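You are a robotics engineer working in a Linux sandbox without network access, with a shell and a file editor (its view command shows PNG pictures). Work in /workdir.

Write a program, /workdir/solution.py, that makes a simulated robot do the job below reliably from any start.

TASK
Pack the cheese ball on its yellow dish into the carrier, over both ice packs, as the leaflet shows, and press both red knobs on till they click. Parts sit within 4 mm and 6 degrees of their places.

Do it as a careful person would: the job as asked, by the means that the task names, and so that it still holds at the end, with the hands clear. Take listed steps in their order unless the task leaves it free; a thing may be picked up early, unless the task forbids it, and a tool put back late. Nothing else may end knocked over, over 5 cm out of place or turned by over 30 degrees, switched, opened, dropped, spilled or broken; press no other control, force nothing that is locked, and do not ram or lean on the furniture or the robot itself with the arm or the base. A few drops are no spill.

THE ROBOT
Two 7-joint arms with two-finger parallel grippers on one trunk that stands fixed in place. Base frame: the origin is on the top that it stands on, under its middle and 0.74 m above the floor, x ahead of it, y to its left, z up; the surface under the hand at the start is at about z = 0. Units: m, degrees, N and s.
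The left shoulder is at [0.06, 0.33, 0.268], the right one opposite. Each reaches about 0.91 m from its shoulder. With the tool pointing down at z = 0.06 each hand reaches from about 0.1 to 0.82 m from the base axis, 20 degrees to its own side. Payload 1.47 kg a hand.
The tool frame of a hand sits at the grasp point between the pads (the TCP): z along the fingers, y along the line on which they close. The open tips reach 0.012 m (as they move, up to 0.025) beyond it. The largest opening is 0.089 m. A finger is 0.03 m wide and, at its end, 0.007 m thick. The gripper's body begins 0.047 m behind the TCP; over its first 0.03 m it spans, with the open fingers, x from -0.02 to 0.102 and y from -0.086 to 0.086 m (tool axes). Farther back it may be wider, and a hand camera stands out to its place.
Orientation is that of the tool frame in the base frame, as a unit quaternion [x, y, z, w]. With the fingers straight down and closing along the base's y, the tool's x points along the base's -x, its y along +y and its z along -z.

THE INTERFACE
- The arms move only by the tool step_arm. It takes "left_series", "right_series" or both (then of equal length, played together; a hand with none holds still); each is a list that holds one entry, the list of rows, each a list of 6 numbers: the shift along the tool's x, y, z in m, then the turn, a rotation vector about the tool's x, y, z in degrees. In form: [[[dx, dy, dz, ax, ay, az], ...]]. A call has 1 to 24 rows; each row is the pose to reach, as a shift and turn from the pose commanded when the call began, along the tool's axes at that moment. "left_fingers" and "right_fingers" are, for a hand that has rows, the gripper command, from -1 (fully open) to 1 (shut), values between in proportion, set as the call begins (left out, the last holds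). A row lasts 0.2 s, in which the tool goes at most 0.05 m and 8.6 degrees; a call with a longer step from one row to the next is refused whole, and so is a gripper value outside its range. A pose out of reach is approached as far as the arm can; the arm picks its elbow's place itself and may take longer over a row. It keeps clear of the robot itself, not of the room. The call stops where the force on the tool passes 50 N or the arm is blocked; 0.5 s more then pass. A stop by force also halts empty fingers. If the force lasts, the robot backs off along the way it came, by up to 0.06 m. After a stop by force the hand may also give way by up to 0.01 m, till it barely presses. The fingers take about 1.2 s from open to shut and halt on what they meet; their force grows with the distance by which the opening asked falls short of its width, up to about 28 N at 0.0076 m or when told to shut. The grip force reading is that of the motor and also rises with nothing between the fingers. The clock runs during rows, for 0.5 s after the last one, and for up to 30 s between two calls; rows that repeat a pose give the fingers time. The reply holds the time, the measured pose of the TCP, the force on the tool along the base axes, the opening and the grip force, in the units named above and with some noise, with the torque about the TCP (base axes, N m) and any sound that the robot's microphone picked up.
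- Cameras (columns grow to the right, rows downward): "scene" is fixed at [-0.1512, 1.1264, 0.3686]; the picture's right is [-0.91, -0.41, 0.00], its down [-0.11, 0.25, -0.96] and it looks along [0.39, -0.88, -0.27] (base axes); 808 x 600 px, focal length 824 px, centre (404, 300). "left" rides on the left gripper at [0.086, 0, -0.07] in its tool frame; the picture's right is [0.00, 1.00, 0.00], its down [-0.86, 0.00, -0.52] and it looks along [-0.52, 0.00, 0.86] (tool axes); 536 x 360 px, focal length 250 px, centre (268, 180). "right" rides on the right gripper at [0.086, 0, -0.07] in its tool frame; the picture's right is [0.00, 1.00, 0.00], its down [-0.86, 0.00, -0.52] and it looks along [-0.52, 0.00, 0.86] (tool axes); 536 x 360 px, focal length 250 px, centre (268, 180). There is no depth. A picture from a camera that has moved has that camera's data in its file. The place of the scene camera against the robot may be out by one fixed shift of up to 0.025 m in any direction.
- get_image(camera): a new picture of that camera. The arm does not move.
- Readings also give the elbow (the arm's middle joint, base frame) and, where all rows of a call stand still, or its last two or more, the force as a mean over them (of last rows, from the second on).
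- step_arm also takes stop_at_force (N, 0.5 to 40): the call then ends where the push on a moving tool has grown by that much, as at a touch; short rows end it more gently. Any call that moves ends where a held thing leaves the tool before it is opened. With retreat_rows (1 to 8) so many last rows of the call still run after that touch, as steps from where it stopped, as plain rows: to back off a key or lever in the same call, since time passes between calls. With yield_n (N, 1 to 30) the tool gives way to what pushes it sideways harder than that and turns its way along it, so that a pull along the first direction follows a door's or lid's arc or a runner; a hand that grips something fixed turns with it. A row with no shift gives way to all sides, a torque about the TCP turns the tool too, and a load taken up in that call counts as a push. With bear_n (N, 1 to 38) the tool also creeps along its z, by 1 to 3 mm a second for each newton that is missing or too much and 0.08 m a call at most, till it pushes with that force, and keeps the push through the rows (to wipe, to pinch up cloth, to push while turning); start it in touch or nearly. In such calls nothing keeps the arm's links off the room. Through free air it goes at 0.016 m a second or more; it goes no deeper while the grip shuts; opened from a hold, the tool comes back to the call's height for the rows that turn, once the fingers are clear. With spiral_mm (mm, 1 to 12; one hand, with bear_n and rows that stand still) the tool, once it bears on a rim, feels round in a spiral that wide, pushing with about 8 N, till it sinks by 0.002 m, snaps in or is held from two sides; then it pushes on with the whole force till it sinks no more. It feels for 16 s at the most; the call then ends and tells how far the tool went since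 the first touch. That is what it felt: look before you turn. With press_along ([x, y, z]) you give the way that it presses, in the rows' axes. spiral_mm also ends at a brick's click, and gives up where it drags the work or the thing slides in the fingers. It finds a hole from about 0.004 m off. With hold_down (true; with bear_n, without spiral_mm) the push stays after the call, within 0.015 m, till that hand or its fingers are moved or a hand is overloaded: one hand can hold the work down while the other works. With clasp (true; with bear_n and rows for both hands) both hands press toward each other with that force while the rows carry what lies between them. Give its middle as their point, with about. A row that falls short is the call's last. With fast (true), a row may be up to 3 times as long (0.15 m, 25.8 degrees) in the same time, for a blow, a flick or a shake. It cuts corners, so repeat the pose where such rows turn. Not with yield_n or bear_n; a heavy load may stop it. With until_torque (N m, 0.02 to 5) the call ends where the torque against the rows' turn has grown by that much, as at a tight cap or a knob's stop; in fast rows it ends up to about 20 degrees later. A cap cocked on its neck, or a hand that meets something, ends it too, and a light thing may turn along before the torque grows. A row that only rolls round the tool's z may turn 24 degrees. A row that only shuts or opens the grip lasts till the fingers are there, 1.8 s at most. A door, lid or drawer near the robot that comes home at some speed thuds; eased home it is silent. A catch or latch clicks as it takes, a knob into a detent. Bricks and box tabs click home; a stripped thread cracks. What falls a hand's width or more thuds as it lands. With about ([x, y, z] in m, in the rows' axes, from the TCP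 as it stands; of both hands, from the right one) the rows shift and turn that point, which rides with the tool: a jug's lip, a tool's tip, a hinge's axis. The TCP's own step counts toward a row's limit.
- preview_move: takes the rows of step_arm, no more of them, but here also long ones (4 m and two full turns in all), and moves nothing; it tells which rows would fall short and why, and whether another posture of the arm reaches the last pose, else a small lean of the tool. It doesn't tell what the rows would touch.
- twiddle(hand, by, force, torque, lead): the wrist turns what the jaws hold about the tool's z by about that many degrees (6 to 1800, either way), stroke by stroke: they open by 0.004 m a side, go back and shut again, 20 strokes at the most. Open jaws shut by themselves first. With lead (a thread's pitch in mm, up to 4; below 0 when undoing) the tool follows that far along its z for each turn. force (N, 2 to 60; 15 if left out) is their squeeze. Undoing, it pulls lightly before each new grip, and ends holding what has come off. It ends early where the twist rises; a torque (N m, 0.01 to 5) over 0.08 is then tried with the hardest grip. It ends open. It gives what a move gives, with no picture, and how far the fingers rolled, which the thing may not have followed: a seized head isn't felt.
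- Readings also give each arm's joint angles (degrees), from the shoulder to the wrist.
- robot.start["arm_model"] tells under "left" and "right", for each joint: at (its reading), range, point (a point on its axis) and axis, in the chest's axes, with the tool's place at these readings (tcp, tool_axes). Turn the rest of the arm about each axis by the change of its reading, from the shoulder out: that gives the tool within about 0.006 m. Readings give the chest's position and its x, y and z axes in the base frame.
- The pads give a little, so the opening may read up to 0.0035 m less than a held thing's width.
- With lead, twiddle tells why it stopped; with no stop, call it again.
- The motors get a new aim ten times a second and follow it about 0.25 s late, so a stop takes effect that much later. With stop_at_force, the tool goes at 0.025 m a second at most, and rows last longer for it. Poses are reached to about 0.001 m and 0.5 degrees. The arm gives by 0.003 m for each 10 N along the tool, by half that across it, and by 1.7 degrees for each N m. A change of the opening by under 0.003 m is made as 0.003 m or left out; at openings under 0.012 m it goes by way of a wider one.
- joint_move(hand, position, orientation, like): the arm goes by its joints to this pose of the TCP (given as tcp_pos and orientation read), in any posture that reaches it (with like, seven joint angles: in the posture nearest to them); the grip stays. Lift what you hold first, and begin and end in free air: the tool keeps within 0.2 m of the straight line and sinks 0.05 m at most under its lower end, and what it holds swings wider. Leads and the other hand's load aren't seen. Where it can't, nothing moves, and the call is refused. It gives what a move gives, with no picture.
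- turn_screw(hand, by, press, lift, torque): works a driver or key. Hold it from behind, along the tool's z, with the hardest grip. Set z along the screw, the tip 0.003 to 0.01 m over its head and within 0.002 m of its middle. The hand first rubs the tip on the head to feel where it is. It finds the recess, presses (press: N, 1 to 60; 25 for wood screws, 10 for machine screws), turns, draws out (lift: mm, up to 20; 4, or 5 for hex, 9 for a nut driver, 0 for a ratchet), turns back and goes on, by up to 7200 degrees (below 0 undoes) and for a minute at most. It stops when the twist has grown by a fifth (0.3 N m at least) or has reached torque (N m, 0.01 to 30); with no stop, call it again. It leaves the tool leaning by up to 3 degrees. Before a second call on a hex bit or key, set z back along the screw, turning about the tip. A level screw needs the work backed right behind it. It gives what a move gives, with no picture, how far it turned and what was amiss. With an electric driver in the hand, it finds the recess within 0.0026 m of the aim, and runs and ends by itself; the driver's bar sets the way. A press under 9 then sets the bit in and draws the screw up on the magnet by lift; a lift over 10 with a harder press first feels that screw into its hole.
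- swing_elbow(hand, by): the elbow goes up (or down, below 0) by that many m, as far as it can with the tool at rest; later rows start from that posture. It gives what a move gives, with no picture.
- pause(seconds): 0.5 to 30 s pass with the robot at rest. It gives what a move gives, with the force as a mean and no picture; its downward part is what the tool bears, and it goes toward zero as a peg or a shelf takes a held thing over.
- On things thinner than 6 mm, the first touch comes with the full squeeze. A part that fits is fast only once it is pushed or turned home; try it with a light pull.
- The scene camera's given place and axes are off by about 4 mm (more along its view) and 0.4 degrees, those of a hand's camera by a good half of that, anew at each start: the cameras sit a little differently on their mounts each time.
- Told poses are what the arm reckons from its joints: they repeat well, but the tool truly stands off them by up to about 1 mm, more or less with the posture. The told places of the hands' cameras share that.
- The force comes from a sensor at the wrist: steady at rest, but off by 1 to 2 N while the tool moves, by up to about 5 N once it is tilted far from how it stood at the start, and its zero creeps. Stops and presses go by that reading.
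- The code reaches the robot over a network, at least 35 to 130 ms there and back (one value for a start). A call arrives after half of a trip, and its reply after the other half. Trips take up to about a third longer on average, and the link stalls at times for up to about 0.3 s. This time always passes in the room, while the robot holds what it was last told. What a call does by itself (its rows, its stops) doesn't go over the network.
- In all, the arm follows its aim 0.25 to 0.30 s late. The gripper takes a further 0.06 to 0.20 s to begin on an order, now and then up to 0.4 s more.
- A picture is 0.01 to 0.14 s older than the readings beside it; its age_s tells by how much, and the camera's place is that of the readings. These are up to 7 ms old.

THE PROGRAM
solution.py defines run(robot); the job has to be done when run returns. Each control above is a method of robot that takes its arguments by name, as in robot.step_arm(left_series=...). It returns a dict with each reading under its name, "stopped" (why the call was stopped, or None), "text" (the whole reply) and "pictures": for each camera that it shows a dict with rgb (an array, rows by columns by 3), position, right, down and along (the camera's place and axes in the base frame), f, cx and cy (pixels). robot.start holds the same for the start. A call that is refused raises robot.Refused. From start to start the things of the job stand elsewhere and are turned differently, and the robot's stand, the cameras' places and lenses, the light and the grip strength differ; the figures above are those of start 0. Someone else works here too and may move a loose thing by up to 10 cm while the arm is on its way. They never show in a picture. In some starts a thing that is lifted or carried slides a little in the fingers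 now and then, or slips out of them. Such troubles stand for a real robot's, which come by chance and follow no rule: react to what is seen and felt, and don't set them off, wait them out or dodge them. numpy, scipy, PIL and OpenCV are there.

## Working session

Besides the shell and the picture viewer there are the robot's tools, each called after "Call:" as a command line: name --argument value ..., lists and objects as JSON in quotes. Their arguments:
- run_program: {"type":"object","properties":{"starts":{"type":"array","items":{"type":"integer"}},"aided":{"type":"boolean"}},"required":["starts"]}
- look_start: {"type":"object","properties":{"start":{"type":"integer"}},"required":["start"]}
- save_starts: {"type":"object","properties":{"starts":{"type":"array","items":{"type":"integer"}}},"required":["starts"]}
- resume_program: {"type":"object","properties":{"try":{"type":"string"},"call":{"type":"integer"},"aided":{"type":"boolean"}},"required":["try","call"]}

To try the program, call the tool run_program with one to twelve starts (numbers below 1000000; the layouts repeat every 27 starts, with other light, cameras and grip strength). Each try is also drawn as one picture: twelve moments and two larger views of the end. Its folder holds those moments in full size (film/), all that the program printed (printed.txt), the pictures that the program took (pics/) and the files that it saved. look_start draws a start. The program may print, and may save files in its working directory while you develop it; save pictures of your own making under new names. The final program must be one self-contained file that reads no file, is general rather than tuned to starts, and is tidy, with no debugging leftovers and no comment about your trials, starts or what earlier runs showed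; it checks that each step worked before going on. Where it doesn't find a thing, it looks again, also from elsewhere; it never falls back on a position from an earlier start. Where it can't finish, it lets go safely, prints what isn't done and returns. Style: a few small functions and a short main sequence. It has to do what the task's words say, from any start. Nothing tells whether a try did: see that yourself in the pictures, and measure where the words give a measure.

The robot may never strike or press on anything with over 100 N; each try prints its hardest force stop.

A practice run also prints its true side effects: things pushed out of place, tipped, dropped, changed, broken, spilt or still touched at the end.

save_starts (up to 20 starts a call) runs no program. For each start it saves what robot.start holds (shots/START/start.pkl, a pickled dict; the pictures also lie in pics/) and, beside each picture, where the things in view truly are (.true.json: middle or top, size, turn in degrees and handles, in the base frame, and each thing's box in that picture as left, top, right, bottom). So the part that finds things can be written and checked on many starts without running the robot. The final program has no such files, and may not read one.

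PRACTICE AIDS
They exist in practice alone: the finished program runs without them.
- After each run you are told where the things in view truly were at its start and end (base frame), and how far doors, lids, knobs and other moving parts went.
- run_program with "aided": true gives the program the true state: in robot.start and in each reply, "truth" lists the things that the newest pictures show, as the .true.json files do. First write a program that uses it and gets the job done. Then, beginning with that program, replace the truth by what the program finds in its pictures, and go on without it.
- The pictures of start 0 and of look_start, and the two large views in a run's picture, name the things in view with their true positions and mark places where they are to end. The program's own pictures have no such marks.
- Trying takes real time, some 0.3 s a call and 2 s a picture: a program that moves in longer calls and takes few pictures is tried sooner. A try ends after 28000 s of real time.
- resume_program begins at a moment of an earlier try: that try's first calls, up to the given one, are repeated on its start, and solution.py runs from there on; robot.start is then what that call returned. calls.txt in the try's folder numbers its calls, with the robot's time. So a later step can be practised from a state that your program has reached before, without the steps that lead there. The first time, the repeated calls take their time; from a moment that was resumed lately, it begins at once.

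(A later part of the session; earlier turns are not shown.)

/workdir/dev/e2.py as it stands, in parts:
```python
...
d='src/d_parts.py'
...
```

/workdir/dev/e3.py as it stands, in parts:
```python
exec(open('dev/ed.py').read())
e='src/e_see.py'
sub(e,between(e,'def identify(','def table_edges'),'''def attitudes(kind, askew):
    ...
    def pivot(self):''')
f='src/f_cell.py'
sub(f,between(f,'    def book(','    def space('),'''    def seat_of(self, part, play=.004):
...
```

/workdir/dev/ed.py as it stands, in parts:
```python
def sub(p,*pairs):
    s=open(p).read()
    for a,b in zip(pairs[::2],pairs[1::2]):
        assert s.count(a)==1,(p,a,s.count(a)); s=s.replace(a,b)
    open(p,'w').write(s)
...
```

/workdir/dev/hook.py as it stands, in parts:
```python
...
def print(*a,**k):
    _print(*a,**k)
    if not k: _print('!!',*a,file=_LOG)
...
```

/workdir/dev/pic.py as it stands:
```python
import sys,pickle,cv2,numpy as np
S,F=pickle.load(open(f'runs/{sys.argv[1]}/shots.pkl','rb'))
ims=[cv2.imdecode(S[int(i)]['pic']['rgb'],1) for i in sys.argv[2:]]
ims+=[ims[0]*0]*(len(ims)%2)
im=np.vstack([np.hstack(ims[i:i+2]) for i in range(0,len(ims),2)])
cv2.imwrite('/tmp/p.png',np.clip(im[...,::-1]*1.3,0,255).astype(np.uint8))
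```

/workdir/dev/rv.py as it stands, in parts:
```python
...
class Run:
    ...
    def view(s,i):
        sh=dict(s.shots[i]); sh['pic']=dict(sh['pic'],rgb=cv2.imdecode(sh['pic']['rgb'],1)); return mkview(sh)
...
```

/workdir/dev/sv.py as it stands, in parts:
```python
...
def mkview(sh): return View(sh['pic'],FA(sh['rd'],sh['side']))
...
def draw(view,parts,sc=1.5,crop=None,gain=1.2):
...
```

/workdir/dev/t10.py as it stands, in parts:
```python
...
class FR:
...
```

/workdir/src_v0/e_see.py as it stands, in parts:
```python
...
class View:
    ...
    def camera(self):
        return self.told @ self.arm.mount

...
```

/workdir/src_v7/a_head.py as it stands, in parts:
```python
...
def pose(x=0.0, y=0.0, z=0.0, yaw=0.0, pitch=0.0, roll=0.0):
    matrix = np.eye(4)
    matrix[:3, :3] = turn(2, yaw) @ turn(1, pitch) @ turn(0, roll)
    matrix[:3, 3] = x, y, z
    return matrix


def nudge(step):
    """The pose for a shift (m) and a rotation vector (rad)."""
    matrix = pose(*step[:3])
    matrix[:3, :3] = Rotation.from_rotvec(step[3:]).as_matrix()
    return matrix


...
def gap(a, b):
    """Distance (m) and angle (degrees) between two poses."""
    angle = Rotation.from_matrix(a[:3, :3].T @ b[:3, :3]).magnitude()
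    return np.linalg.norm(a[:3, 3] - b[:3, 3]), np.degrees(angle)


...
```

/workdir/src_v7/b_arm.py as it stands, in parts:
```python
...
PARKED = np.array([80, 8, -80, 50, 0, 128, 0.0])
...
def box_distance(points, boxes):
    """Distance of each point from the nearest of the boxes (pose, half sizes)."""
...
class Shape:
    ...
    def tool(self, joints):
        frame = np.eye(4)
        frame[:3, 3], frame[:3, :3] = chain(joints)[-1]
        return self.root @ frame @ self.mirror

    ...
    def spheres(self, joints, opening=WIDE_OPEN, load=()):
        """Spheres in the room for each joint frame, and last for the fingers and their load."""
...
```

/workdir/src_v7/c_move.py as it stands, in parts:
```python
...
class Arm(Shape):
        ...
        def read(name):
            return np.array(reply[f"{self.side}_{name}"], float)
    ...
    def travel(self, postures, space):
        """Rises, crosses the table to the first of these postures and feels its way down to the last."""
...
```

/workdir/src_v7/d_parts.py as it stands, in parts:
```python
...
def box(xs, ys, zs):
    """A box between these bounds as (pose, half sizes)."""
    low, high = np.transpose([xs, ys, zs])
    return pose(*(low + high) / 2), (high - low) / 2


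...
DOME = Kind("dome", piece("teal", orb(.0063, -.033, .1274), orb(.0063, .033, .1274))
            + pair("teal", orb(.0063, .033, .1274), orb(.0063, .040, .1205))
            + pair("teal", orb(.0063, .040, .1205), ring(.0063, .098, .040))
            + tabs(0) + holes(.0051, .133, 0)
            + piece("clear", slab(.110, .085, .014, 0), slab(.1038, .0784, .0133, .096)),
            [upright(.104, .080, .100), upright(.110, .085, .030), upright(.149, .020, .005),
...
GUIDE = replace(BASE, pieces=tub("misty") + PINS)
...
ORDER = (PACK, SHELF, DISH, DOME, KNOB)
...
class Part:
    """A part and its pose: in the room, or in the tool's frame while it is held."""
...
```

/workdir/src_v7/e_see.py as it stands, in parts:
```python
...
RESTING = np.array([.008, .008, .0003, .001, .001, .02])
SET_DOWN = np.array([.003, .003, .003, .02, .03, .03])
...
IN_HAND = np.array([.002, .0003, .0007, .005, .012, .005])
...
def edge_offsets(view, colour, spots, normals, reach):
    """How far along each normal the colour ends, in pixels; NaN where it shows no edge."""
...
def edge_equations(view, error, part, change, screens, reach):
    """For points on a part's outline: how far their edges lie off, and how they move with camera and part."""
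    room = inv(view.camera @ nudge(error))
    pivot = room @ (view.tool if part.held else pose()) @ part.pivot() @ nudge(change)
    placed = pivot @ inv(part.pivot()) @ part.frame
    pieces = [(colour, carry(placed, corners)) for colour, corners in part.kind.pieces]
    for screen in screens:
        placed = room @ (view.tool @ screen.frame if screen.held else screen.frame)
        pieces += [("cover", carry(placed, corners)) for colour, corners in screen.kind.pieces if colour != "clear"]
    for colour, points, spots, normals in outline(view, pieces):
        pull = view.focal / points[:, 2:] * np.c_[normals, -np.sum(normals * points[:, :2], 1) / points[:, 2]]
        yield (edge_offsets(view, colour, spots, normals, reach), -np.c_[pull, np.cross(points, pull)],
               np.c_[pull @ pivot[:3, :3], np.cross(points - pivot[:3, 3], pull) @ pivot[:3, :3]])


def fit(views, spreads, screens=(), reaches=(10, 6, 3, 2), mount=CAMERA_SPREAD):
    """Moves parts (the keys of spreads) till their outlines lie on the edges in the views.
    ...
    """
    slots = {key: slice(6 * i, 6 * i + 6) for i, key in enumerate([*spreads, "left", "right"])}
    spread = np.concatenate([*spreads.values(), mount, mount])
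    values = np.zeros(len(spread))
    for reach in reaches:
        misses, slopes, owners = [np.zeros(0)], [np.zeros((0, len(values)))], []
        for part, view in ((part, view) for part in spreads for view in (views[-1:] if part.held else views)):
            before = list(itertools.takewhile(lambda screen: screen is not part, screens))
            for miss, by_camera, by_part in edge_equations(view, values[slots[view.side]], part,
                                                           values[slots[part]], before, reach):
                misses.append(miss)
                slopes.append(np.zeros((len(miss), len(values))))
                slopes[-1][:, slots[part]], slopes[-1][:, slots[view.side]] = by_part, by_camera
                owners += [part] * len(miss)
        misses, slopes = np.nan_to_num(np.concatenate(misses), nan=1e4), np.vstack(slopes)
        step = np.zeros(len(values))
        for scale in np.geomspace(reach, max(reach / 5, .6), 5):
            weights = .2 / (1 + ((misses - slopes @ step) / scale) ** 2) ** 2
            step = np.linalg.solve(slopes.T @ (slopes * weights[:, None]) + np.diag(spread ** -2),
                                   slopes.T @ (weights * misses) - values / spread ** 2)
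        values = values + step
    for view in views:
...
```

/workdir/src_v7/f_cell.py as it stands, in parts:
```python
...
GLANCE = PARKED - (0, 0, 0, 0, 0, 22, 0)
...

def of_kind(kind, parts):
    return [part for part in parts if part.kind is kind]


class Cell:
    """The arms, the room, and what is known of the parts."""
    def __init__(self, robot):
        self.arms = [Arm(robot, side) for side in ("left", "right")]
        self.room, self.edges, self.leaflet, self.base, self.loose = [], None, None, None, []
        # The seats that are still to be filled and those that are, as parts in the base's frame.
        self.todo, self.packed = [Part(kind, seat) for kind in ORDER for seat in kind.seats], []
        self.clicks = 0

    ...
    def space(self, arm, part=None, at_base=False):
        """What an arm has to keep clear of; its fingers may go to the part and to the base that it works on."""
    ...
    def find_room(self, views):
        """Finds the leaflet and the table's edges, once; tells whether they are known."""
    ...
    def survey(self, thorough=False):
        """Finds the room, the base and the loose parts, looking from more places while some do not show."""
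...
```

```bash
cd /workdir; grep -n -B9 -A3 "was stopped on" runs/031_start268/log.txt | cut -c1-330; echo; grep -n -B5 "!! Try" runs/031_start270/log.txt | cut -c1-260; echo; grep -n -B3 -A1 "!! Try" runs/031_start265/log.txt | cut -c1-260; grep -n "SURVEY\|=====" runs/031_start265/log.txt | cut -c1-260
```

```text
1-1 2.1 join l [0.4752, 0.1237, 0.4587] q [52, 6, -26, 72, -2, 105, -64] 11.8 de 6 F [0.1, 0.3, -0.1]  
2-2 4.2 join l [0.4175, 0.286, 0.5854] q [77, 7, -74, 50, -2, 128, 2] 5.5 de 5 F [-0.1, 0.0, -0.4]  
3-3 5.9 join r [0.282, -0.5939, 0.3933] q [-19, -26, -27, 111, -2, 93, 80] 5.4 de 20 F [-15.0, 26.0, -4.2]  
4-4 7.1 join r [0.3025, -0.5861, 0.4041] q [-12, -25, -30, 108, -3, 94, 75] 43.9 de 107 F [0.7, 0.6, -1.0]  ['stopped (right hand): the force on the tool passed its limit at 50 N (the readings are from after the stop); t']
5-5 8.0 join r [0.2821, -0.594, 0.3925] q [-21, -25, -26, 112, -2, 93, 79] 1.2 de 3 F [0.3, 0.9, 0.0]  
6:!! Trying again: the right arm was stopped on its way.
7-6 9.9 join r [0.4052, -0.5079, 0.47] q [28, -8, -51, 81, -1, 110, 39] 2.2 de 2 F [-0.3, -0.2, 0.0]  
8-7 11.7 join r [0.4174, -0.2859, 0.585] q [78, 6, -76, 50, -2, 128, 1] 4.5 de 5 F [-0.4, 0.1, 0.2]  
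9-8 13.0 join l [0.5041, 0.2791, 0.6309] q [76, 6, -72, 50, -3, 106, 2] 7.6 de 6 F [-0.3, 0.0, -0.6]  

322-295 460.6 join r [0.4177, -0.2859, 0.5849] q [78, 6, -74, 50, -3, 128, 2] 6.1 de 7 F [-0.1, -0.2, 0.2]  
323-297 get_image right shot 68
324-  SURVEY [('base', 0.343, 0.12, 163), ('knob', 0.189, -0.353, 0)] 
325-===== knob right cost 1.69 lean -30 x -0.012 w 0.0225 goal tilt 0 open 0.051500000000000004 
326-298 465.8 step r [0.4176, -0.2856, 0.5845] F [-0.1, 0.4, 0.0] M [-0.05, 0.0, 0.01] w 0.0521 0.0 {'right_fingers': -0.157} 
327:!! Trying again: there is no free way for the right arm.
--
345-321 500.3 join l [0.4177, 0.2854, 0.5848] q [79, 6, -76, 50, -2, 128, 2] 3.7 de 6 F [0.2, 0.4, -0.2]  
346-  IDENT knob [73] [([0.189, -0.358, 0.0], False, 'err [-0.8 -0.8  0. ] yaw 0.0 tilt 0.0/0')]
347-  SURVEY [('base', 0.343, 0.12, 163), ('knob', 0.189, -0.358, -1)] 
348-===== knob right cost 1.92 lean -30 x -0.012 w 0.0225 goal tilt 0 open 0.051500000000000004 
349-322 504.0 step r [0.4174, -0.2851, 0.584] F [-0.1, 0.4, 0.0] M [-0.06, -0.02, 0.01] w 0.0521 0.0 {'right_fingers': -0.157} 
350:!! Trying again: there is no free way for the right arm.

169-160 241.5 join r [0.2314, -0.131, 0.5947] q [78, -6, -24, 54, -2, 141, 1] 0.7 de 3 F [0.3, 0.1, 0.2]  
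170-161 244.0 join r [-0.0046, -0.199, 0.6161] q [78, -17, 23, 56, 0, 155, -1] 1.8 de 2 F [0.6, 0.1, 0.1]  
171-  SURVEY [('base', 0.306, 0.055, 1), ('dish', 0.107, -0.153, 106), ('dome', 0.469, 0.501, 48), ('knob', 0.312, -0.085, 0), ('knob', 0.229, -0.272, 0)] 
172:!! Trying again: the dish cannot be brought to its place.
173-162 248.1 join l [0.2397, 0.1298, 0.5901] q [72, -5, -22, 53, 0, 141, -1] 7.1 de 2 F [0.2, -0.1, 0.2]  
13:  SURVEY [('base', 0.305, 0.055, 1), ('ice pack', 0.199, 0.28, 148), ('ice pack', 0.151, 0.524, 40), ('shelf', 0.442, -0.256, 158), ('dish', 0.107, -0.152, 105), ('dome', 0.469, 0.501, 48), ('knob', 0.312, -0.085, 0), ('knob', 0.228, -0.272, 0)] [ 0.732 -0.
14:===== ice pack right cost 0.54 lean -10 x -0.004 w 0.053 goal tilt 0 open 0.075 
62:  SURVEY [('base', 0.305, 0.057, 1), ('ice pack', 0.15, 0.524, 39), ('shelf', 0.442, -0.257, 158), ('dish', 0.106, -0.152, 105), ('dome', 0.469, 0.501, 48), ('knob', 0.312, -0.085, 0), ('knob', 0.228, -0.272, 0)] 
63:===== ice pack left cost 0.95 lean -10 x -0.004 w 0.053 goal tilt 0 open 0.075 
112:  SURVEY [('base', 0.305, 0.054, 1), ('shelf', 0.443, -0.256, 158), ('dish', 0.106, -0.153, 105), ('dome', 0.469, 0.501, 48), ('knob', 0.312, -0.085, 0), ('knob', 0.228, -0.272, 0)] 
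113:===== shelf left cost 0.08 lean 0 x -0.087 w 0.006 goal tilt 0 open 0.035 
166:  SURVEY [('base', 0.306, 0.055, 1), ('dish', 0.107, -0.153, 106), ('dome', 0.469, 0.501, 48), ('knob', 0.312, -0.085, 0), ('knob', 0.229, -0.272, 0)] 
171:  SURVEY [('base', 0.306, 0.055, 1), ('dish', 0.107, -0.153, 106), ('dome', 0.469, 0.501, 48), ('knob', 0.312, -0.085, 0), ('knob', 0.229, -0.272, 0)] 
204:  SURVEY [('base', 0.306, 0.055, 1), ('dome', 0.469, 0.501, 48), ('knob', 0.312, -0.085, 0), ('knob', 0.228, -0.272, 0), ('dish', 0.111, -0.15, 105)] 
209:  SURVEY [('base', 0.306, 0.055, 1), ('dome', 0.469, 0.501, 48), ('knob', 0.312, -0.085, 0), ('knob', 0.228, -0.272, 0), ('dish', 0.111, -0.15, 105)] 
210:===== dish left cost 2.37 lean 0 x -0.064 w 0.006 goal tilt 0 open 0.035 
211:===== dish left cost 2.37 lean 0 x -0.064 w 0.006 goal tilt 0 open 0.035 
261:  SURVEY [('base', 0.306, 0.055, 1), ('dome', 0.47, 0.501, 48), ('knob', 0.312, -0.085, 0), ('knob', 0.228, -0.272, 0)] 
262:===== dome left cost 0.04 lean 10 x 0.004 w 0.013 goal tilt 0 open 0.042 
309:  SURVEY [('base', 0.308, 0.055, 1), ('knob', 0.313, -0.084, 0), ('knob', 0.229, -0.272, 0)] 
310:===== knob right cost 1.19 lean -20 x -0.009 w 0.0225 goal tilt 0 open 0.051500000000000004 
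361:  SURVEY [('base', 0.308, 0.056, 1), ('knob', 0.229, -0.271, 0)] 
362:===== knob left cost 1.74 lean -10 x -0.004 w 0.0225 goal tilt 0 open 0.051500000000000004 
```

```bash
cd /workdir && grep -n -B5 "!! Try" runs/031_start271/log.txt | cut -c1-220;  grep -n "SURVEY\|=====\|IDENT" runs/031_start271/log.txt | cut -c1-260 | tail -12
```

```text
227-213 get_image left shot 49
228-  FIT28 dome share 0.62 moved [ 2.3 -1.8 -0. ] [ 0.   0.  -0.2] err [-2.1  0.4 -0. ] yaw -0.2 tilt 0.0/0
229-214 321.3 step l [0.3885, 0.4686, 0.1734] F [-0.3, -0.3, 0.0] M [0.04, -0.02, -0.01] w 0.0418 0.0  
230-216 get_image left shot 50
231-  FIT29 dome share 0.18 moved [ 0.1  0.2 -0. ] [-0.  -0.   0.1] err [-1.9  0.4 -0.1] yaw -0.1 tilt 0.0/0
232:!! Trying again: the dome is not where it was.
--
273-264 get_image left shot 61
274-  FIT30 dome share 0.60 moved [ 2.3 -1.2 -0. ] [ 0.   0.  -0.1] err [-2.   0.5 -0. ] yaw -0.1 tilt 0.0/0
275-265 399.8 step l [0.3892, 0.4684, 0.1727] F [-0.7, -0.1, 0.0] M [0.0, -0.09, -0.01] w 0.0425 0.2  
276-267 get_image left shot 62
277-  FIT31 dome share 0.24 moved [-0.   0.3 -0.1] [-0.  0. -0.] err [-1.7  0.5 -0.1] yaw -0.1 tilt 0.0/0
278:!! Trying again: the dome is not where it was.
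222:===== dome left cost 0.03 lean 10 x 0.004 w 0.013 goal tilt 0 open 0.042 
255:  IDENT dome [55, 56, 57] []
266:  IDENT dome [58, 59, 60] []
267:  SURVEY [('base', 0.404, 0.07, 82), ('knob', 0.325, -0.173, -1), ('knob', 0.25, -0.043, 0), ('dome', 0.39, 0.475, 87)] 
268:===== dome left cost 0.03 lean 10 x 0.004 w 0.013 goal tilt 0 open 0.042 
301:  IDENT dome [67, 68, 69] [([0.391, 0.472, -0.0], False, 'err [ 0.2 -0.3 -0. ] yaw -0.0 tilt 0.0/0')]
302:  SURVEY [('base', 0.405, 0.07, 82), ('knob', 0.326, -0.173, 0), ('knob', 0.25, -0.044, 0), ('dome', 0.391, 0.472, 87)] 
303:===== dome left cost 0.03 lean 10 x 0.004 w 0.013 goal tilt 0 open 0.042 
356:  SURVEY [('base', 0.404, 0.071, 82), ('knob', 0.326, -0.174, -1), ('knob', 0.25, -0.043, 0)] 
357:===== knob left cost 0.87 lean -10 x -0.004 w 0.0225 goal tilt 0 open 0.051500000000000004 
406:  SURVEY [('base', 0.404, 0.072, 83), ('knob', 0.25, -0.043, 0)] 
407:===== knob left cost 0.98 lean -20 x -0.009 w 0.0225 goal tilt 0 open 0.051500000000000004 
```

```bash
cd /workdir && cat dev/t10.py; ls shots | wc -l; python dev/pic.py 031_start271 49 50 55 56; grep SURVEY runs/031_start268/log.txt | head -1 | tail -c 40; cat runs/031_start268/calls.txt | head -5 | cut -c1-300
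```

```text
# offline feasibility: MODE=all|pack|knob
exec(open('dev/sv.py').read())
import time,os
class FR:
    class Refused(Exception): pass
    def __init__(s,k): s.start=pickle.load(open(f'shots/{k}/start.pkl','rb'))
def truthparts(th):
    K={k.name:k for k in ORDER+(BASE,LEAFLET)}; K.update(pack=PACK)
    return [Part(K[n],pose(x,y,0,yaw)) for n,x,y,yaw in th]
MODE=os.environ.get('MODE','all')
def setup(k):
    V,th=survey(k); T=truthparts(th); cell=Cell(FR(k)); cell.find_room(copy.deepcopy(V))
    cell.base=[p for p in T if p.kind is BASE][0]; cell.loose=[p for p in T if p.kind in ORDER]
    for a in cell.arms:
        def swing(g,a=a): a.joints=g; a.at=a.tool(g)
        def glide(t,a=a,**k): a.joints=a.nearest(t,a.joints); a.at=t
        a.swing=swing; a.glide=glide; a.swing(PARKED)
    return cell
def step(cell,parts):
    tr=plan(cell,parts); a=tr.arm; p=tr.part
    a.opening=tr.source.opening; a.travel(tr.source.postures,cell.space(a,p)); cell.loose.remove(p); a.held=p; p.frame=inv(tr.hold.tool); p.held=True; a.opening=a.width=tr.hold.width
    a.travel(tr.goal.postures,cell.space(a,at_base=tr.goal.seat is not None)); a.held=None; p.held=False; p.frame=tr.goal.frame; p.askew=False
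    if tr.goal.seat is None: cell.loose.append(p)
    else: assert cell.book(p,3)
    cell.park()
    return f"{p.kind.name[-4:]}{'>T%d'%tilt_of(p.frame) if tr.goal.seat is None else ''}:{a.side[0]}{np.degrees(np.arcsin(tr.hold.tool[2,0])):.0f}/{tr.cost:.1f}"
def scatter(cell,p,rest,rg,lo,hi,gapmin):
    for _ in range(999):
        an=rg.uniform(0,6.28); r=rg.uniform(lo,hi); f=pose(*cell.base.frame[:2,3]+r*np.array([np.cos(an),np.sin(an)]),0,rg.uniform(0,360))@rest
        b=p.kind.beads(f); obs=cell.room+[x for q in cell.loose+[cell.base] if q is not p for x in q.boxes()]+[(cell.base.frame@pose(z=.02),np.array([.11,.085,.02]))]
        if box_distance(b[:,:3],obs).min()>gapmin and b[:,0].min()>.08 and min(np.hypot(b[:,0]-x,b[:,1]-y).min() for x,y in((.06,.33),(.06,-.33),(0,0)))>.08: p.frame=f; return
if __name__=='__main__':
  for k in map(int,sys.argv[1:]) if sys.argv[1:] else range(27):
    t0=time.time(); cell=setup(k); rg=np.random.default_rng(k+int(os.environ.get('SEED',0))); out=[]
    try:
        if MODE=='all':
            while cell.todo: out.append(step(cell,of_kind(cell.todo[0].kind,cell.loose)))
        else:
            kind=PACK if MODE=='pack' else KNOB
            while len(of_kind(kind,cell.todo))>1 or cell.todo[0].kind is not kind:
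                s=cell.todo[0]; cell.todo.remove(s); cell.packed.append(s); cell.loose.remove(of_kind(s.kind,cell.loose)[0])
            p=of_kind(kind,cell.loose)[0]; r=int(rg.integers(2,5)) if kind is PACK else int(rg.choice([0,1,1,1,2]))
            scatter(cell,p,kind.rests[r],rg,.09,.3 if kind is PACK else .2,.002)
            l=inv(cell.base.frame)@p.frame; out.append(f'rest{r} at {l[0,3]:.3f},{l[1,3]:.3f},{yaw_of(l):.0f}')
            while p in cell.loose and len(out)<6: out.append(step(cell,[p]))
    except Trouble as e: out.append('!!! '+str(e))
    print(k,' '.join(out),f'{time.time()-t0:.0f}s',flush=True)
27
.071, 0.18, 61)] [ 0.736 -0.684  0.496]
1 2.1 s joint_move
2 4.2 s joint_move
3 5.9 s joint_move
4 7.1 s joint_move
5 8.0 s joint_move
```

View /tmp/p.png

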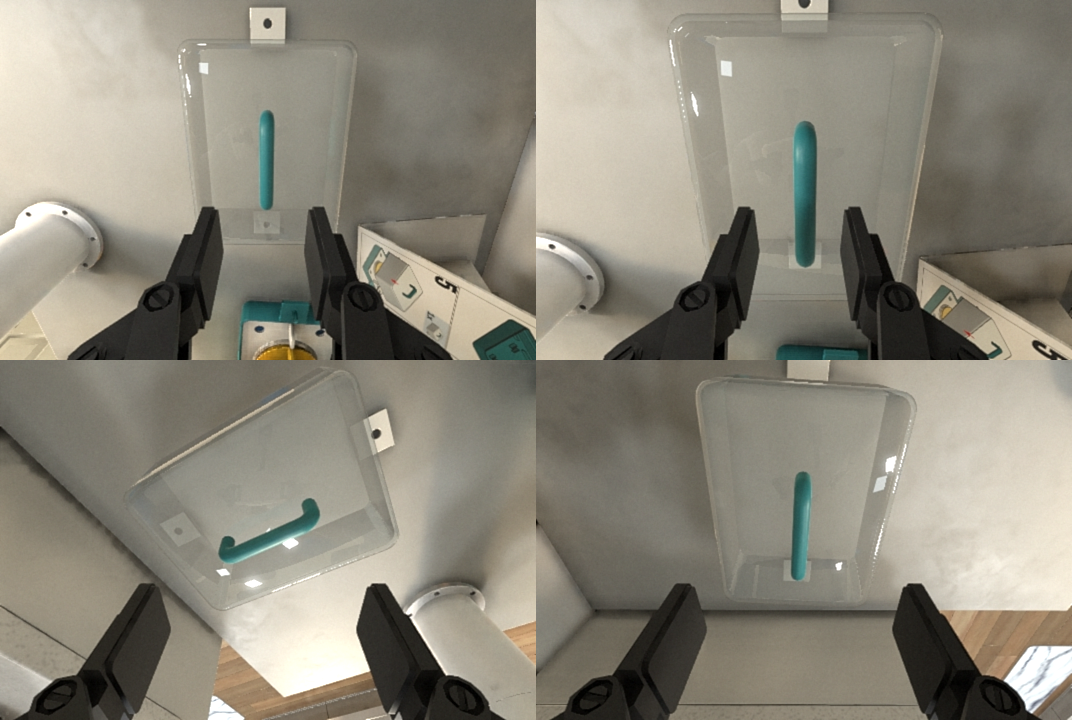

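Call:
look_start --start 268

```text
clock: 0.0
left_tcp_pos: [0.388, -0.0514, 0.3355]
left_orientation: [0.0, 1.0, 0.0, 0.0]
left_wrist_force: [0.0, 0.0, 0.0]
left_wrist_torque: [0.0, 0.0, 0.0]
left_gripper_width: 0.0889
left_finger_force: 0.1
left_joint angles: [45.5, 4.9, 4.1, 93.5, -0.4, 81.6, -130.4]
left_elbow: [0.1111, 0.2721, 0.5558]
right_tcp_pos: [0.1526, -0.609, 0.3092]
right_orientation: [0.0, 1.0, 0.0, 0.001]
right_wrist_force: [0.0, 0.0, 0.0]
right_wrist_torque: [0.0, 0.0, 0.0]
right_gripper_width: 0.0889
right_finger_force: 0.0
right_joint angles: [-64.8, -36.8, -5.1, 135.8, -3.0, 80.9, 111.6]
right_elbow: [-0.0008, -0.2111, 0.5339]
chest position: [0.0001, -0.0001, 0.2681]
chest axes: [[1.0, 0.0004, 0.0], [-0.0004, 1.0, 0.0], [0.0, 0.0, 1.0]]
pictures: runs/032_start268/pics/000_scene.png, runs/032_start268/pics/000_right.png, runs/032_start268/pics/000_left.png
```

Call:
save_starts --starts '[268,300,301,302,303,304,305,306,307,308,309,310,311,312,313,314,315,316,317,318]'

```text
shots/268: start.pkl, pics/000_scene.true.json, pics/000_right.true.json, pics/000_left.true.json
shots/300: start.pkl, pics/000_scene.true.json, pics/000_right.true.json, pics/000_left.true.json
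shots/301: start.pkl, pics/000_scene.true.json, pics/000_right.true.json, pics/000_left.true.json
shots/302: start.pkl, pics/000_scene.true.json, pics/000_right.true.json, pics/000_left.true.json
shots/303: start.pkl, pics/000_scene.true.json, pics/000_right.true.json, pics/000_left.true.json
shots/304: start.pkl, pics/000_scene.true.json, pics/000_right.true.json, pics/000_left.true.json
shots/305: start.pkl, pics/000_scene.true.json, pics/000_right.true.json, pics/000_left.true.json
shots/306: start.pkl, pics/000_scene.true.json, pics/000_right.true.json, pics/000_left.true.json
shots/307: start.pkl, pics/000_scene.true.json, pics/000_right.true.json, pics/000_left.true.json
shots/308: start.pkl, pics/000_scene.true.json, pics/000_right.true.json, pics/000_left.true.json
shots/309: start.pkl, pics/000_scene.true.json, pics/000_right.true.json, pics/000_left.true.json
shots/310: start.pkl, pics/000_scene.true.json, pics/000_right.true.json, pics/000_left.true.json
shots/311: start.pkl, pics/000_scene.true.json, pics/000_right.true.json, pics/000_left.true.json
shots/312: start.pkl, pics/000_scene.true.json, pics/000_right.true.json, pics/000_left.true.json
shots/313: start.pkl, pics/000_scene.true.json, pics/000_right.true.json, pics/000_left.true.json
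shots/314: start.pkl, pics/000_scene.true.json, pics/000_right.true.json, pics/000_left.true.json
shots/315: start.pkl, pics/000_scene.true.json, pics/000_right.true.json, pics/000_left.true.json
shots/316: start.pkl, pics/000_scene.true.json, pics/000_right.true.json, pics/000_left.true.json
shots/317: start.pkl, pics/000_scene.true.json, pics/000_right.true.json, pics/000_left.true.json
shots/318: start.pkl, pics/000_scene.true.json, pics/000_right.true.json, pics/000_left.true.json
```

```bash
cd /workdir && cat dev/sv.py; for d in runs/0[12]*_start* runs/031*; do [ -f $d/log.txt ] && head -8 $d/log.txt | grep -H --label=$d "stopped\|REFUSED" | cut -c1-150; done | head
```

```text
import sys,pickle,json,numpy as np,cv2
sys.path.insert(0,'dev'); from truth import KIND
from rect import tile
def src(*names): 
    import glob
    return ''.join(open(f).read() for f in sorted(glob.glob('src/*.py')) if not names or f[4] in names)
exec(src())
np.set_printoptions(precision=3,suppress=True,linewidth=200)
class FA:
    def __init__(s,rd,side):
        s.side=side; s.held=None; s.heard=''; Arm.note(s,rd)
def mkview(sh): return View(sh['pic'],FA(sh['rd'],sh['side']))
def sv_truth(s,S=None):
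    S=S or pickle.load(open(f'dev/sv/{s}.pkl','rb')); th={}
    for t in [t for sh in S for t in sh['truth']]+[t for c in('scene','left','right') for t in json.load(open(f'shots/{s}/pics/000_{c}.true.json'))['things']]:
        if t['name'] in KIND: th[(t['name'],tuple(t['centre']))]=t
    return [(KIND[t['name']],t['centre'][0],t['centre'][1],t['yaw']) for t in th.values()]
def survey(s):
    S=pickle.load(open(f'dev/sv/{s}.pkl','rb'))
    return [mkview(sh) for sh in S],sv_truth(s,S)
def draw(view,parts,sc=1.5,crop=None,gain=1.2):
    im=cv2.resize(np.clip(view.rgb[...,::-1]*gain,0,255).astype(np.uint8),None,fx=sc,fy=sc,interpolation=cv2.INTER_CUBIC)
    for p in parts:
        for col,pts,sp,n in outline(view,[(c,carry(inv(view.camera)@(view.tool@p.frame if p.held else p.frame),k)) for c,k in p.kind.pieces]):
            o=edge_offsets(view,col,sp,n,3)
            for q,e in zip(sp,o): cv2.circle(im,tuple(np.round((q+.5)*sc-.5).astype(int).tolist()),0,(0,255,0) if abs(e)<1.2 else (0,255,255) if abs(e)<9 else (0,0,255),-1 if sc<1.5 else 2)
    if crop is not None:
        p=parts[0]; c=view.pixels(carry(inv(view.camera)@(view.tool@p.frame if p.held else p.frame),(0,0,.01)))*sc
        im=cv2.getRectSubPix(im,crop,tuple(c.tolist()))
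    return im
K={'base':BASE,'pack':PACK,'shelf':SHELF,'dish':DISH,'dome':DOME,'knob':KNOB,'leaflet':LEAFLET}
def truthparts(th): return [Part(K[k],pose(x,y,0,yaw+90)@pose(-.096) if k=='leaflet' else pose(x,y,0,yaw)) for k,x,y,yaw in th]
runs/031_start268:4 7.1 join r [0.3025, -0.5861, 0.4041] q [-12, -25, -30, 108, -3, 94, 75] 43.9 de 107 F [0.7, 0.6, -1.0]  ['stopped (right hand): th
runs/031_start268:!! Trying again: the right arm was stopped on its way.
```

```bash
cd /workdir && python - <<'E'
import sys; sys.path.insert(0,'dev')
from ed import *
sub('src/f_cell.py','''def of_kind(kind, parts):''','''def confines(arms):
    """Walls just beyond where the arms stand and where they park, to go by till the real ones have been seen."""
    balls = np.vstack([group for arm in arms for joints in (arm.joints, GLANCE) for group in arm.spheres(joints)])
    right, left = np.min(balls[:, 1] - balls[:, 3]), np.max(balls[:, 1] + balls[:, 3])
    return [box((.56, 9), (-9, 9), (-1, .28)), box((-9, 9), (-9, right), (-1, 9)), box((-9, 9), (left, 9), (-1, .47))]


def of_kind(kind, parts):''',
'''        self.room, self.edges, self.leaflet, self.base, self.loose = [], None, None, None, []
''','''        self.room, self.edges, self.leaflet, self.base, self.loose = confines(self.arms), None, None, None, []
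''')
E
cat > dev/t12.py <<'E'
exec(open('dev/t10.py').read().split("if __name__")[0])
import glob
ROOM={}
for k in sorted(int(p.split('/')[1]) for p in glob.glob('shots/*')):
    if k%27 not in ROOM:
        c=Cell(FR(k%27)); c.find_room(survey(k%27)[0]); ROOM[k%27]=c.room,c.edges
    out=[]
    for mode in (0,1):
        cell=Cell(FR(k)); t0=time.time()
        if not mode: cell.room=[]
        for a in cell.arms:
            path=[a.joints]
            def swing(g,a=a): path.append(g); a.joints=g; a.at=a.tool(g)
            a.swing=swing
            try: a.travel([PARKED],cell.space(a))
            except Trouble as e: out.append('!!!'); continue
            line=np.vstack([np.linspace(p,q,30) for p,q in zip(path,path[1:])])
            B=np.concatenate(a.spheres(line),1); d=(box_distance(B[...,:3],ROOM[k%27][0])-B[...,3]).min(1)
            out.append(f'{a.side[0]} n{len(path)-2} {1000*d[0]:4.0f}>{1000*d.min():4.0f}')
        out.append(f'{time.time()-t0:.1f}s |')
    print(k,np.round(ROOM[k%27][1],2),*out,flush=True)
E
python dev/t12.py
```

```text
0 [ 0.74 -0.49  0.69] l n1  154> 154 r n1   45>  39 0.0s | l n1  154> 154 r n2   45>  45 0.1s |
1 [ 0.73 -0.49  0.69] l n1  181> 167 r n1   36>  31 0.0s | l n1  181> 167 r n2   36>  36 0.1s |
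2 [ 0.69 -0.74  0.44] l n1   43>  43 r n1   15> -19 0.0s | l n1   43>  43 r n2   15>  15 0.1s |
3 [ 0.73 -0.79  0.39] l n1    7>   7 r n1   66>  30 0.0s | l n1    7>   7 r n2   66>  66 0.1s |
4 [ 0.74 -0.49  0.69] l n1  257> 177 r n1  -11> -11 0.0s | l n1  257> 177 r n2  -11> -11 0.1s |
5 [ 0.73 -0.59  0.59] l n1  172> 117 r n1   51>  51 0.0s | l n1  172> 117 r n2   51>  51 0.1s |
6 [ 0.74 -0.79  0.39] l n1   15>  15 r n1   63>  29 0.0s | l n2   15>  15 r n2   63>  63 0.2s |
7 [ 0.74 -0.69  0.49] l n1  103> 103 r n1  103> 103 0.0s | l n1  103> 103 r n2  103> 103 0.1s |
8 [ 0.74 -0.69  0.49] l n1  102> 102 r n1  140> 113 0.0s | l n1  102> 102 r n2  140> 140 0.1s |
9 [ 0.73 -0.5   0.68] l n1  193> 159 r n1   38>  34 0.0s | l n1  193> 159 r n2   38>  38 0.1s |
10 [ 0.74 -0.79  0.39] l n1   13>  13 r n1   67>  29 0.0s | l n1   13>  13 r n2   67>  67 0.1s |
11 [ 0.73 -0.79  0.39] l n1   10>  10 r n1   67>  31 0.0s | l n1   10>  10 r n2   67>  67 0.1s |
12 [ 0.74 -0.54  0.64] l n1  129> 129 r n1  148> 114 0.0s | l n1  129> 129 r n2  148> 114 0.1s |
13 [ 0.74 -0.69  0.49] l n1   98>  98 r n1  -19> -27 0.0s | l n1   98>  98 r n2  -19> -19 0.1s |
14 [ 0.74 -0.69  0.49] l n1  102> 102 r n1   81>  81 0.0s | l n1  102> 102 r n1   81>  81 0.0s |
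15 [ 0.74 -0.69  0.49] l n1   99>  99 r n1   53>  53 0.0s | l n1   99>  99 r n1   53>  53 0.4s |
16 [ 0.74 -0.49  0.69] l n1  272> 165 r n1   -7> -10 0.0s | l n1  272> 165 r n2   -7>  -7 0.1s |
17 [ 0.74 -0.59  0.59] l n1  190> 179 r n1   92>  92 0.0s | l n1  190> 179 r n2   92>  92 0.1s |
18 [ 0.73 -0.7   0.48] l n1   94>  94 r n1  103> 103 0.0s | l n1   94>  94 r n2  103> 103 0.1s |
19 [ 0.73 -0.69  0.49] l n1   97>  97 r n1  237> 167 0.0s | l n2   97>  97 r n3  237> 174 1.2s |
20 [ 0.74 -0.59  0.59] l n1  200> 169 r n1   -4>  -4 0.0s | l n1  200> 169 r n1   -4>  -4 0.0s |
21 [ 0.73 -0.79  0.39] l n1   10>  10 r n1   67>  34 0.0s | l n1   10>  10 r n2   67>  67 0.1s |
22 [ 0.74 -0.49  0.69] l n1  264> 179 r n1   38>  35 0.0s | l n1  264> 179 r n2   38>  38 0.1s |
23 [ 0.74 -0.49  0.69] l n1  210> 151 r n1   47>  40 0.0s | l n1  210> 151 r n2   47>  47 0.1s |
24 [ 0.73 -0.54  0.64] l n1  212> 141 r n1   21>  21 0.0s | l n1  212> 141 r n1   21>  21 0.0s |
25 [ 0.73 -0.69  0.49] l n1   96>  96 r n1  -19> -29 0.0s | l n1   96>  96 r n2  -19> -19 0.1s |
26 [ 0.74 -0.79  0.39] l n1   13>  13 r n1  224> 171 0.0s | l n1   13>  13 r n2  224> 153 0.1s |
268 [ 0.73 -0.69  0.49] l n1   96>  96 r n1  -19> -30 0.0s | l n1   96>  96 r n2  -19> -19 0.1s |
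300 [ 0.73 -0.79  0.39] l n1    7>   7 r n1   67>  31 0.0s | l n1    7>   7 r n2   67>  67 0.1s |
301 [ 0.74 -0.49  0.69] l n1  234> 154 r n1  -11> -11 0.0s | l n1  234> 154 r n2  -11> -11 0.1s |
302 [ 0.73 -0.59  0.59] l n1  156> 111 r n1   81>  68 0.0s | l n2  156> 118 r n2   81>  81 0.1s |
303 [ 0.74 -0.79  0.39] l n1   15>  15 r n1   63>  30 0.0s | l n1   15>  15 r n2   63>  63 0.1s |
304 [ 0.74 -0.69  0.49] l n1  103> 103 r n1  150> 148 0.0s | l n1  103> 103 r n2  150> 134 0.1s |
305 [ 0.74 -0.69  0.49] l n1  102> 102 r n1   98>  98 0.0s | l n1  102> 102 r n1   98>  98 0.0s |
306 [ 0.73 -0.5   0.68] l n1  207> 151 r n1   19>  19 0.0s | l n1  207> 151 r n2   19>  19 0.1s |
307 [ 0.74 -0.79  0.39] l n1   13>  13 r n1   67>  31 0.0s | l n1   13>  13 r n2   67>  67 0.1s |
308 [ 0.73 -0.79  0.39] l n1   10>  10 r n1   67>  31 0.0s | l n2   10>  10 r n2   67>  67 0.1s |
309 [ 0.74 -0.54  0.64] l n1  137> 137 r n1  143> 114 0.0s | l n1  137> 137 r n2  143> 114 0.1s |
310 [ 0.74 -0.69  0.49] l n1   98>  98 r n1  -18> -27 0.0s | l n1   98>  98 r n2  -18> -18 0.1s |
311 [ 0.74 -0.69  0.49] l n1  102> 102 r n1   91>  91 0.0s | l n1  102> 102 r n1   91>  91 0.0s |
312 [ 0.74 -0.69  0.49] l n1   99>  99 r n1   93>  93 0.0s | l n2   99>  99 r n1   93>  93 0.1s |
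313 [ 0.74 -0.49  0.69] l n1  199> 142 r n1   -6> -17 0.0s | l n1  199> 142 r n2   -6>  -6 0.1s |
314 [ 0.74 -0.59  0.59] l n1  199> 159 r n1   59>  59 0.0s | l n1  199> 159 r n1   59>  59 0.0s |
315 [ 0.73 -0.7   0.48] l n1   93>  93 r n1  108> 108 0.0s | l n1   93>  93 r n1  108> 108 0.0s |
316 [ 0.73 -0.69  0.49] l n1   97>  97 r n1  148> 148 0.0s | l n1   97>  97 r n2  148> 129 0.1s |
317 [ 0.74 -0.59  0.59] l n1  200> 169 r n1  -11> -11 0.0s | l n1  200> 169 r n1  -11> -11 0.0s |
318 [ 0.73 -0.79  0.39] l n1   10>  10 r n1   67>  32 0.0s | l n1   10>  10 r n2   67>  67 0.1s |
```

```bash
cd /workdir && cat > dev/t13.py <<'E'
exec(open('dev/sv.py').read())
import glob
def load(sh):
    sh=dict(sh); sh['pic']=dict(sh['pic'],rgb=cv2.imdecode(sh['pic']['rgb'],1)); return mkview(sh)
KK={k.name:k for k in ORDER+(GUIDE,)}
rg=np.random.default_rng(0)
for d in sorted(glob.glob('runs/031*')+glob.glob('runs/027*')):
    S,F=pickle.load(open(d+'/shots.pkl','rb')); out=[];bad=[]
    for f in F:
        if len(f['shots'])==1 and any(p[0]=='dome' for p in f['parts']):
            v=load(S[f['shots'][0]]); P=[Part(KK[n],b,h) for n,b,a,h in f['parts']]
            sp={p:IN_HAND if p.held else SET_DOWN if len(P)>1 and p.kind is DOME else RESTING for p in P}
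            sh=fit([v],sp,P[:1] if len(P)>1 else (),(22,14,8,5,3,2)); out.append(f"{'h' if P[0].held else ''}{sh[P[0]]:.2f}")
            if len(P)==1:
                for dx,dy,yaw in((.03,0,0),(-.03,0,0),(0,.03,0),(.06,0,0),(.02,.01,10)):
                    p=Part(DOME,f['parts'][0][2]@pose(dx,dy,0,yaw)); b=p.frame; s=fit([v],{p:RESTING},(),(22,14,8,5,3,2))[p]
                    if gap(p.frame,f['parts'][0][2])[0]>.006 and gap(p.frame,b)[0]<.025: bad.append(round(float(s),2))
    print(d[-3:],*out,'| wrong',sorted(bad)[-3:],flush=True)
E
python dev/t13.py > /tmp/a.txt; python - <<'E'
import sys; sys.path.insert(0,'dev')
from ed import *
sub('src/e_see.py','yield (edge_offsets(view, colour, spots, normals, reach), -np.c_[pull, np.cross(points, pull)],','yield (colour, edge_offsets(view, colour, spots, normals, reach), -np.c_[pull, np.cross(points, pull)],',
'''            for miss, by_camera, by_part in edge_equations(view, values[slots[view.side]], part,
                                                           values[slots[part]], before, reach):''','''            for colour, miss, by_camera, by_part in edge_equations(view, values[slots[view.side]], part,
                                                                   values[slots[part]], before, reach):''',
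'owners += [part] * len(miss)','owners += [None if colour == "clear" else part] * len(miss)')
E
python dev/t13.py > /tmp/b.txt; paste -d'\n' /tmp/a.txt /tmp/b.txt
```

```text
239 | wrong []
239 | wrong []
240 0.78 0.73 h0.60 h0.72 0.60 | wrong [0.19, 0.22, 0.22]
240 0.72 0.59 h0.64 h0.79 0.59 | wrong [0.21, 0.24, 0.3]
241 0.76 0.85 h0.70 h0.54 0.68 | wrong [0.06, 0.08, 0.09]
241 0.58 0.66 h0.70 h0.54 0.72 | wrong [0.14, 0.17, 0.2]
242 | wrong []
242 | wrong []
243 0.73 0.88 h0.76 h0.75 0.85 | wrong [0.09, 0.1, 0.22]
243 0.81 0.72 h0.78 h0.81 0.71 | wrong [0.19, 0.22, 0.29]
244 0.82 0.77 h0.63 h0.63 0.53 | wrong [0.09, 0.09, 0.18]
244 0.66 0.63 h0.64 h0.67 0.35 | wrong [0.09, 0.17, 0.19]
245 0.88 0.83 h0.87 h0.43 0.81 | wrong [0.06, 0.07, 0.12]
245 0.82 0.59 h0.86 h0.38 0.90 | wrong [0.1, 0.1, 0.16]
246 0.85 0.85 h0.82 h0.80 0.74 | wrong [0.09, 0.13, 0.14]
246 0.80 0.81 h0.86 h0.92 0.77 | wrong [0.2, 0.25, 0.28]
247 0.80 0.85 h0.72 h0.58 0.58 | wrong [0.06, 0.08, 0.11]
247 0.62 0.68 h0.73 h0.58 0.40 | wrong [0.14, 0.17, 0.25]
248 0.84 0.88 0.84 0.87 h0.38 h0.64 0.72 | wrong [0.17, 0.17, 0.26]
248 0.68 0.68 0.64 0.66 h0.32 h0.67 0.80 | wrong [0.21, 0.26, 0.26]
249 0.85 0.87 h0.78 h0.82 0.80 | wrong [0.08, 0.11, 0.12]
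249 0.78 0.74 h0.80 h0.80 0.65 | wrong [0.18, 0.25, 0.25]
250 0.89 0.84 h0.77 h0.77 0.64 | wrong [0.08, 0.13, 0.16]
250 0.77 0.63 h0.76 h0.76 0.67 | wrong [0.16, 0.17, 0.25]
260 0.89 0.81 h0.71 h0.68 0.54 | wrong [0.17, 0.2, 0.29]
260 0.82 0.58 h0.74 h0.68 0.32 | wrong [0.1, 0.22, 0.27]
261 0.86 0.90 h0.76 h0.65 0.58 | wrong [0.12, 0.2, 0.23]
261 0.83 0.75 h0.74 h0.73 0.58 | wrong [0.26, 0.27, 0.31]
262 0.85 0.86 h0.67 h0.70 0.50 | wrong [0.08, 0.1, 0.11]
262 0.80 0.69 h0.63 h0.68 0.41 | wrong [0.13, 0.15, 0.22]
263 0.92 0.79 h0.79 h0.84 0.69 | wrong [0.07, 0.1, 0.13]
263 0.85 0.56 h0.78 h0.88 0.65 | wrong [0.16, 0.22, 0.25]
264 0.84 0.79 h0.73 h0.74 0.84 | wrong [0.08, 0.1, 0.21]
264 0.71 0.76 h0.80 h0.77 0.86 | wrong [0.18, 0.24, 0.28]
265 0.85 0.72 h0.83 h0.78 0.76 | wrong [0.09, 0.1, 0.12]
265 0.73 0.59 h0.81 h0.76 0.79 | wrong [0.18, 0.2, 0.26]
266 0.85 0.88 h0.80 h0.76 0.41 | wrong [0.08, 0.12, 0.14]
266 0.80 0.68 h0.78 h0.78 0.51 | wrong [0.15, 0.19, 0.26]
267 0.85 0.82 h0.75 h0.70 0.51 | wrong [0.14, 0.16, 0.22]
267 0.85 0.72 h0.78 h0.74 0.39 | wrong [0.18, 0.3, 0.32]
268 0.91 0.86 h0.66 h0.70 0.44 | wrong [0.04, 0.04, 0.05]
268 0.83 0.72 h0.67 h0.70 0.31 | wrong [0.07, 0.09, 0.1]
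269 0.84 0.78 0.84 0.86 h0.74 h0.64 0.77 | wrong [0.13, 0.16, 0.22]
269 0.66 0.81 0.84 0.81 h0.87 h0.80 0.83 | wrong [0.29, 0.29, 0.3]
270 0.78 0.81 h0.79 h0.76 0.82 | wrong [0.1, 0.1, 0.13]
270 0.62 0.66 h0.76 h0.83 0.68 | wrong [0.14, 0.16, 0.27]
271 0.62 0.18 0.60 0.24 0.64 0.29 h0.57 h0.64 0.70 | wrong [0.14, 0.14, 0.17]
271 0.78 0.14 0.78 0.32 0.81 0.08 h0.55 h0.72 0.63 | wrong [0.32, 0.33, 0.33]
```

```bash
cd /workdir && cp src_v7/e_see.py src/e_see.py && cat > /tmp/t.py <<'E'
exec(open('dev/sv.py').read())
def load(sh):
    sh=dict(sh); sh['pic']=dict(sh['pic'],rgb=cv2.imdecode(sh['pic']['rgb'],1)); return mkview(sh)
S,F=pickle.load(open('runs/031_start271/shots.pkl','rb')); ims=[]
for i in (28,29):
    f=F[i]; v=load(S[f['shots'][0]]); p=Part(DOME,f['parts'][0][1]); print(fit([v],{p:RESTING},(),(22,14,8,5,3,2))[p],v.error)
    v.camera=v.camera@nudge(v.error); ims.append(draw(v,[p],1.5)[:,150:650])
cv2.imwrite('/tmp/p.png',np.hstack(ims))
E
python /tmp/t.py
```

```text
0.6176470588235294 [ 0.     0.001 -0.002 -0.001 -0.001 -0.   ]
0.182648401826484 [-0.     0.001 -0.002 -0.001  0.     0.   ]
```

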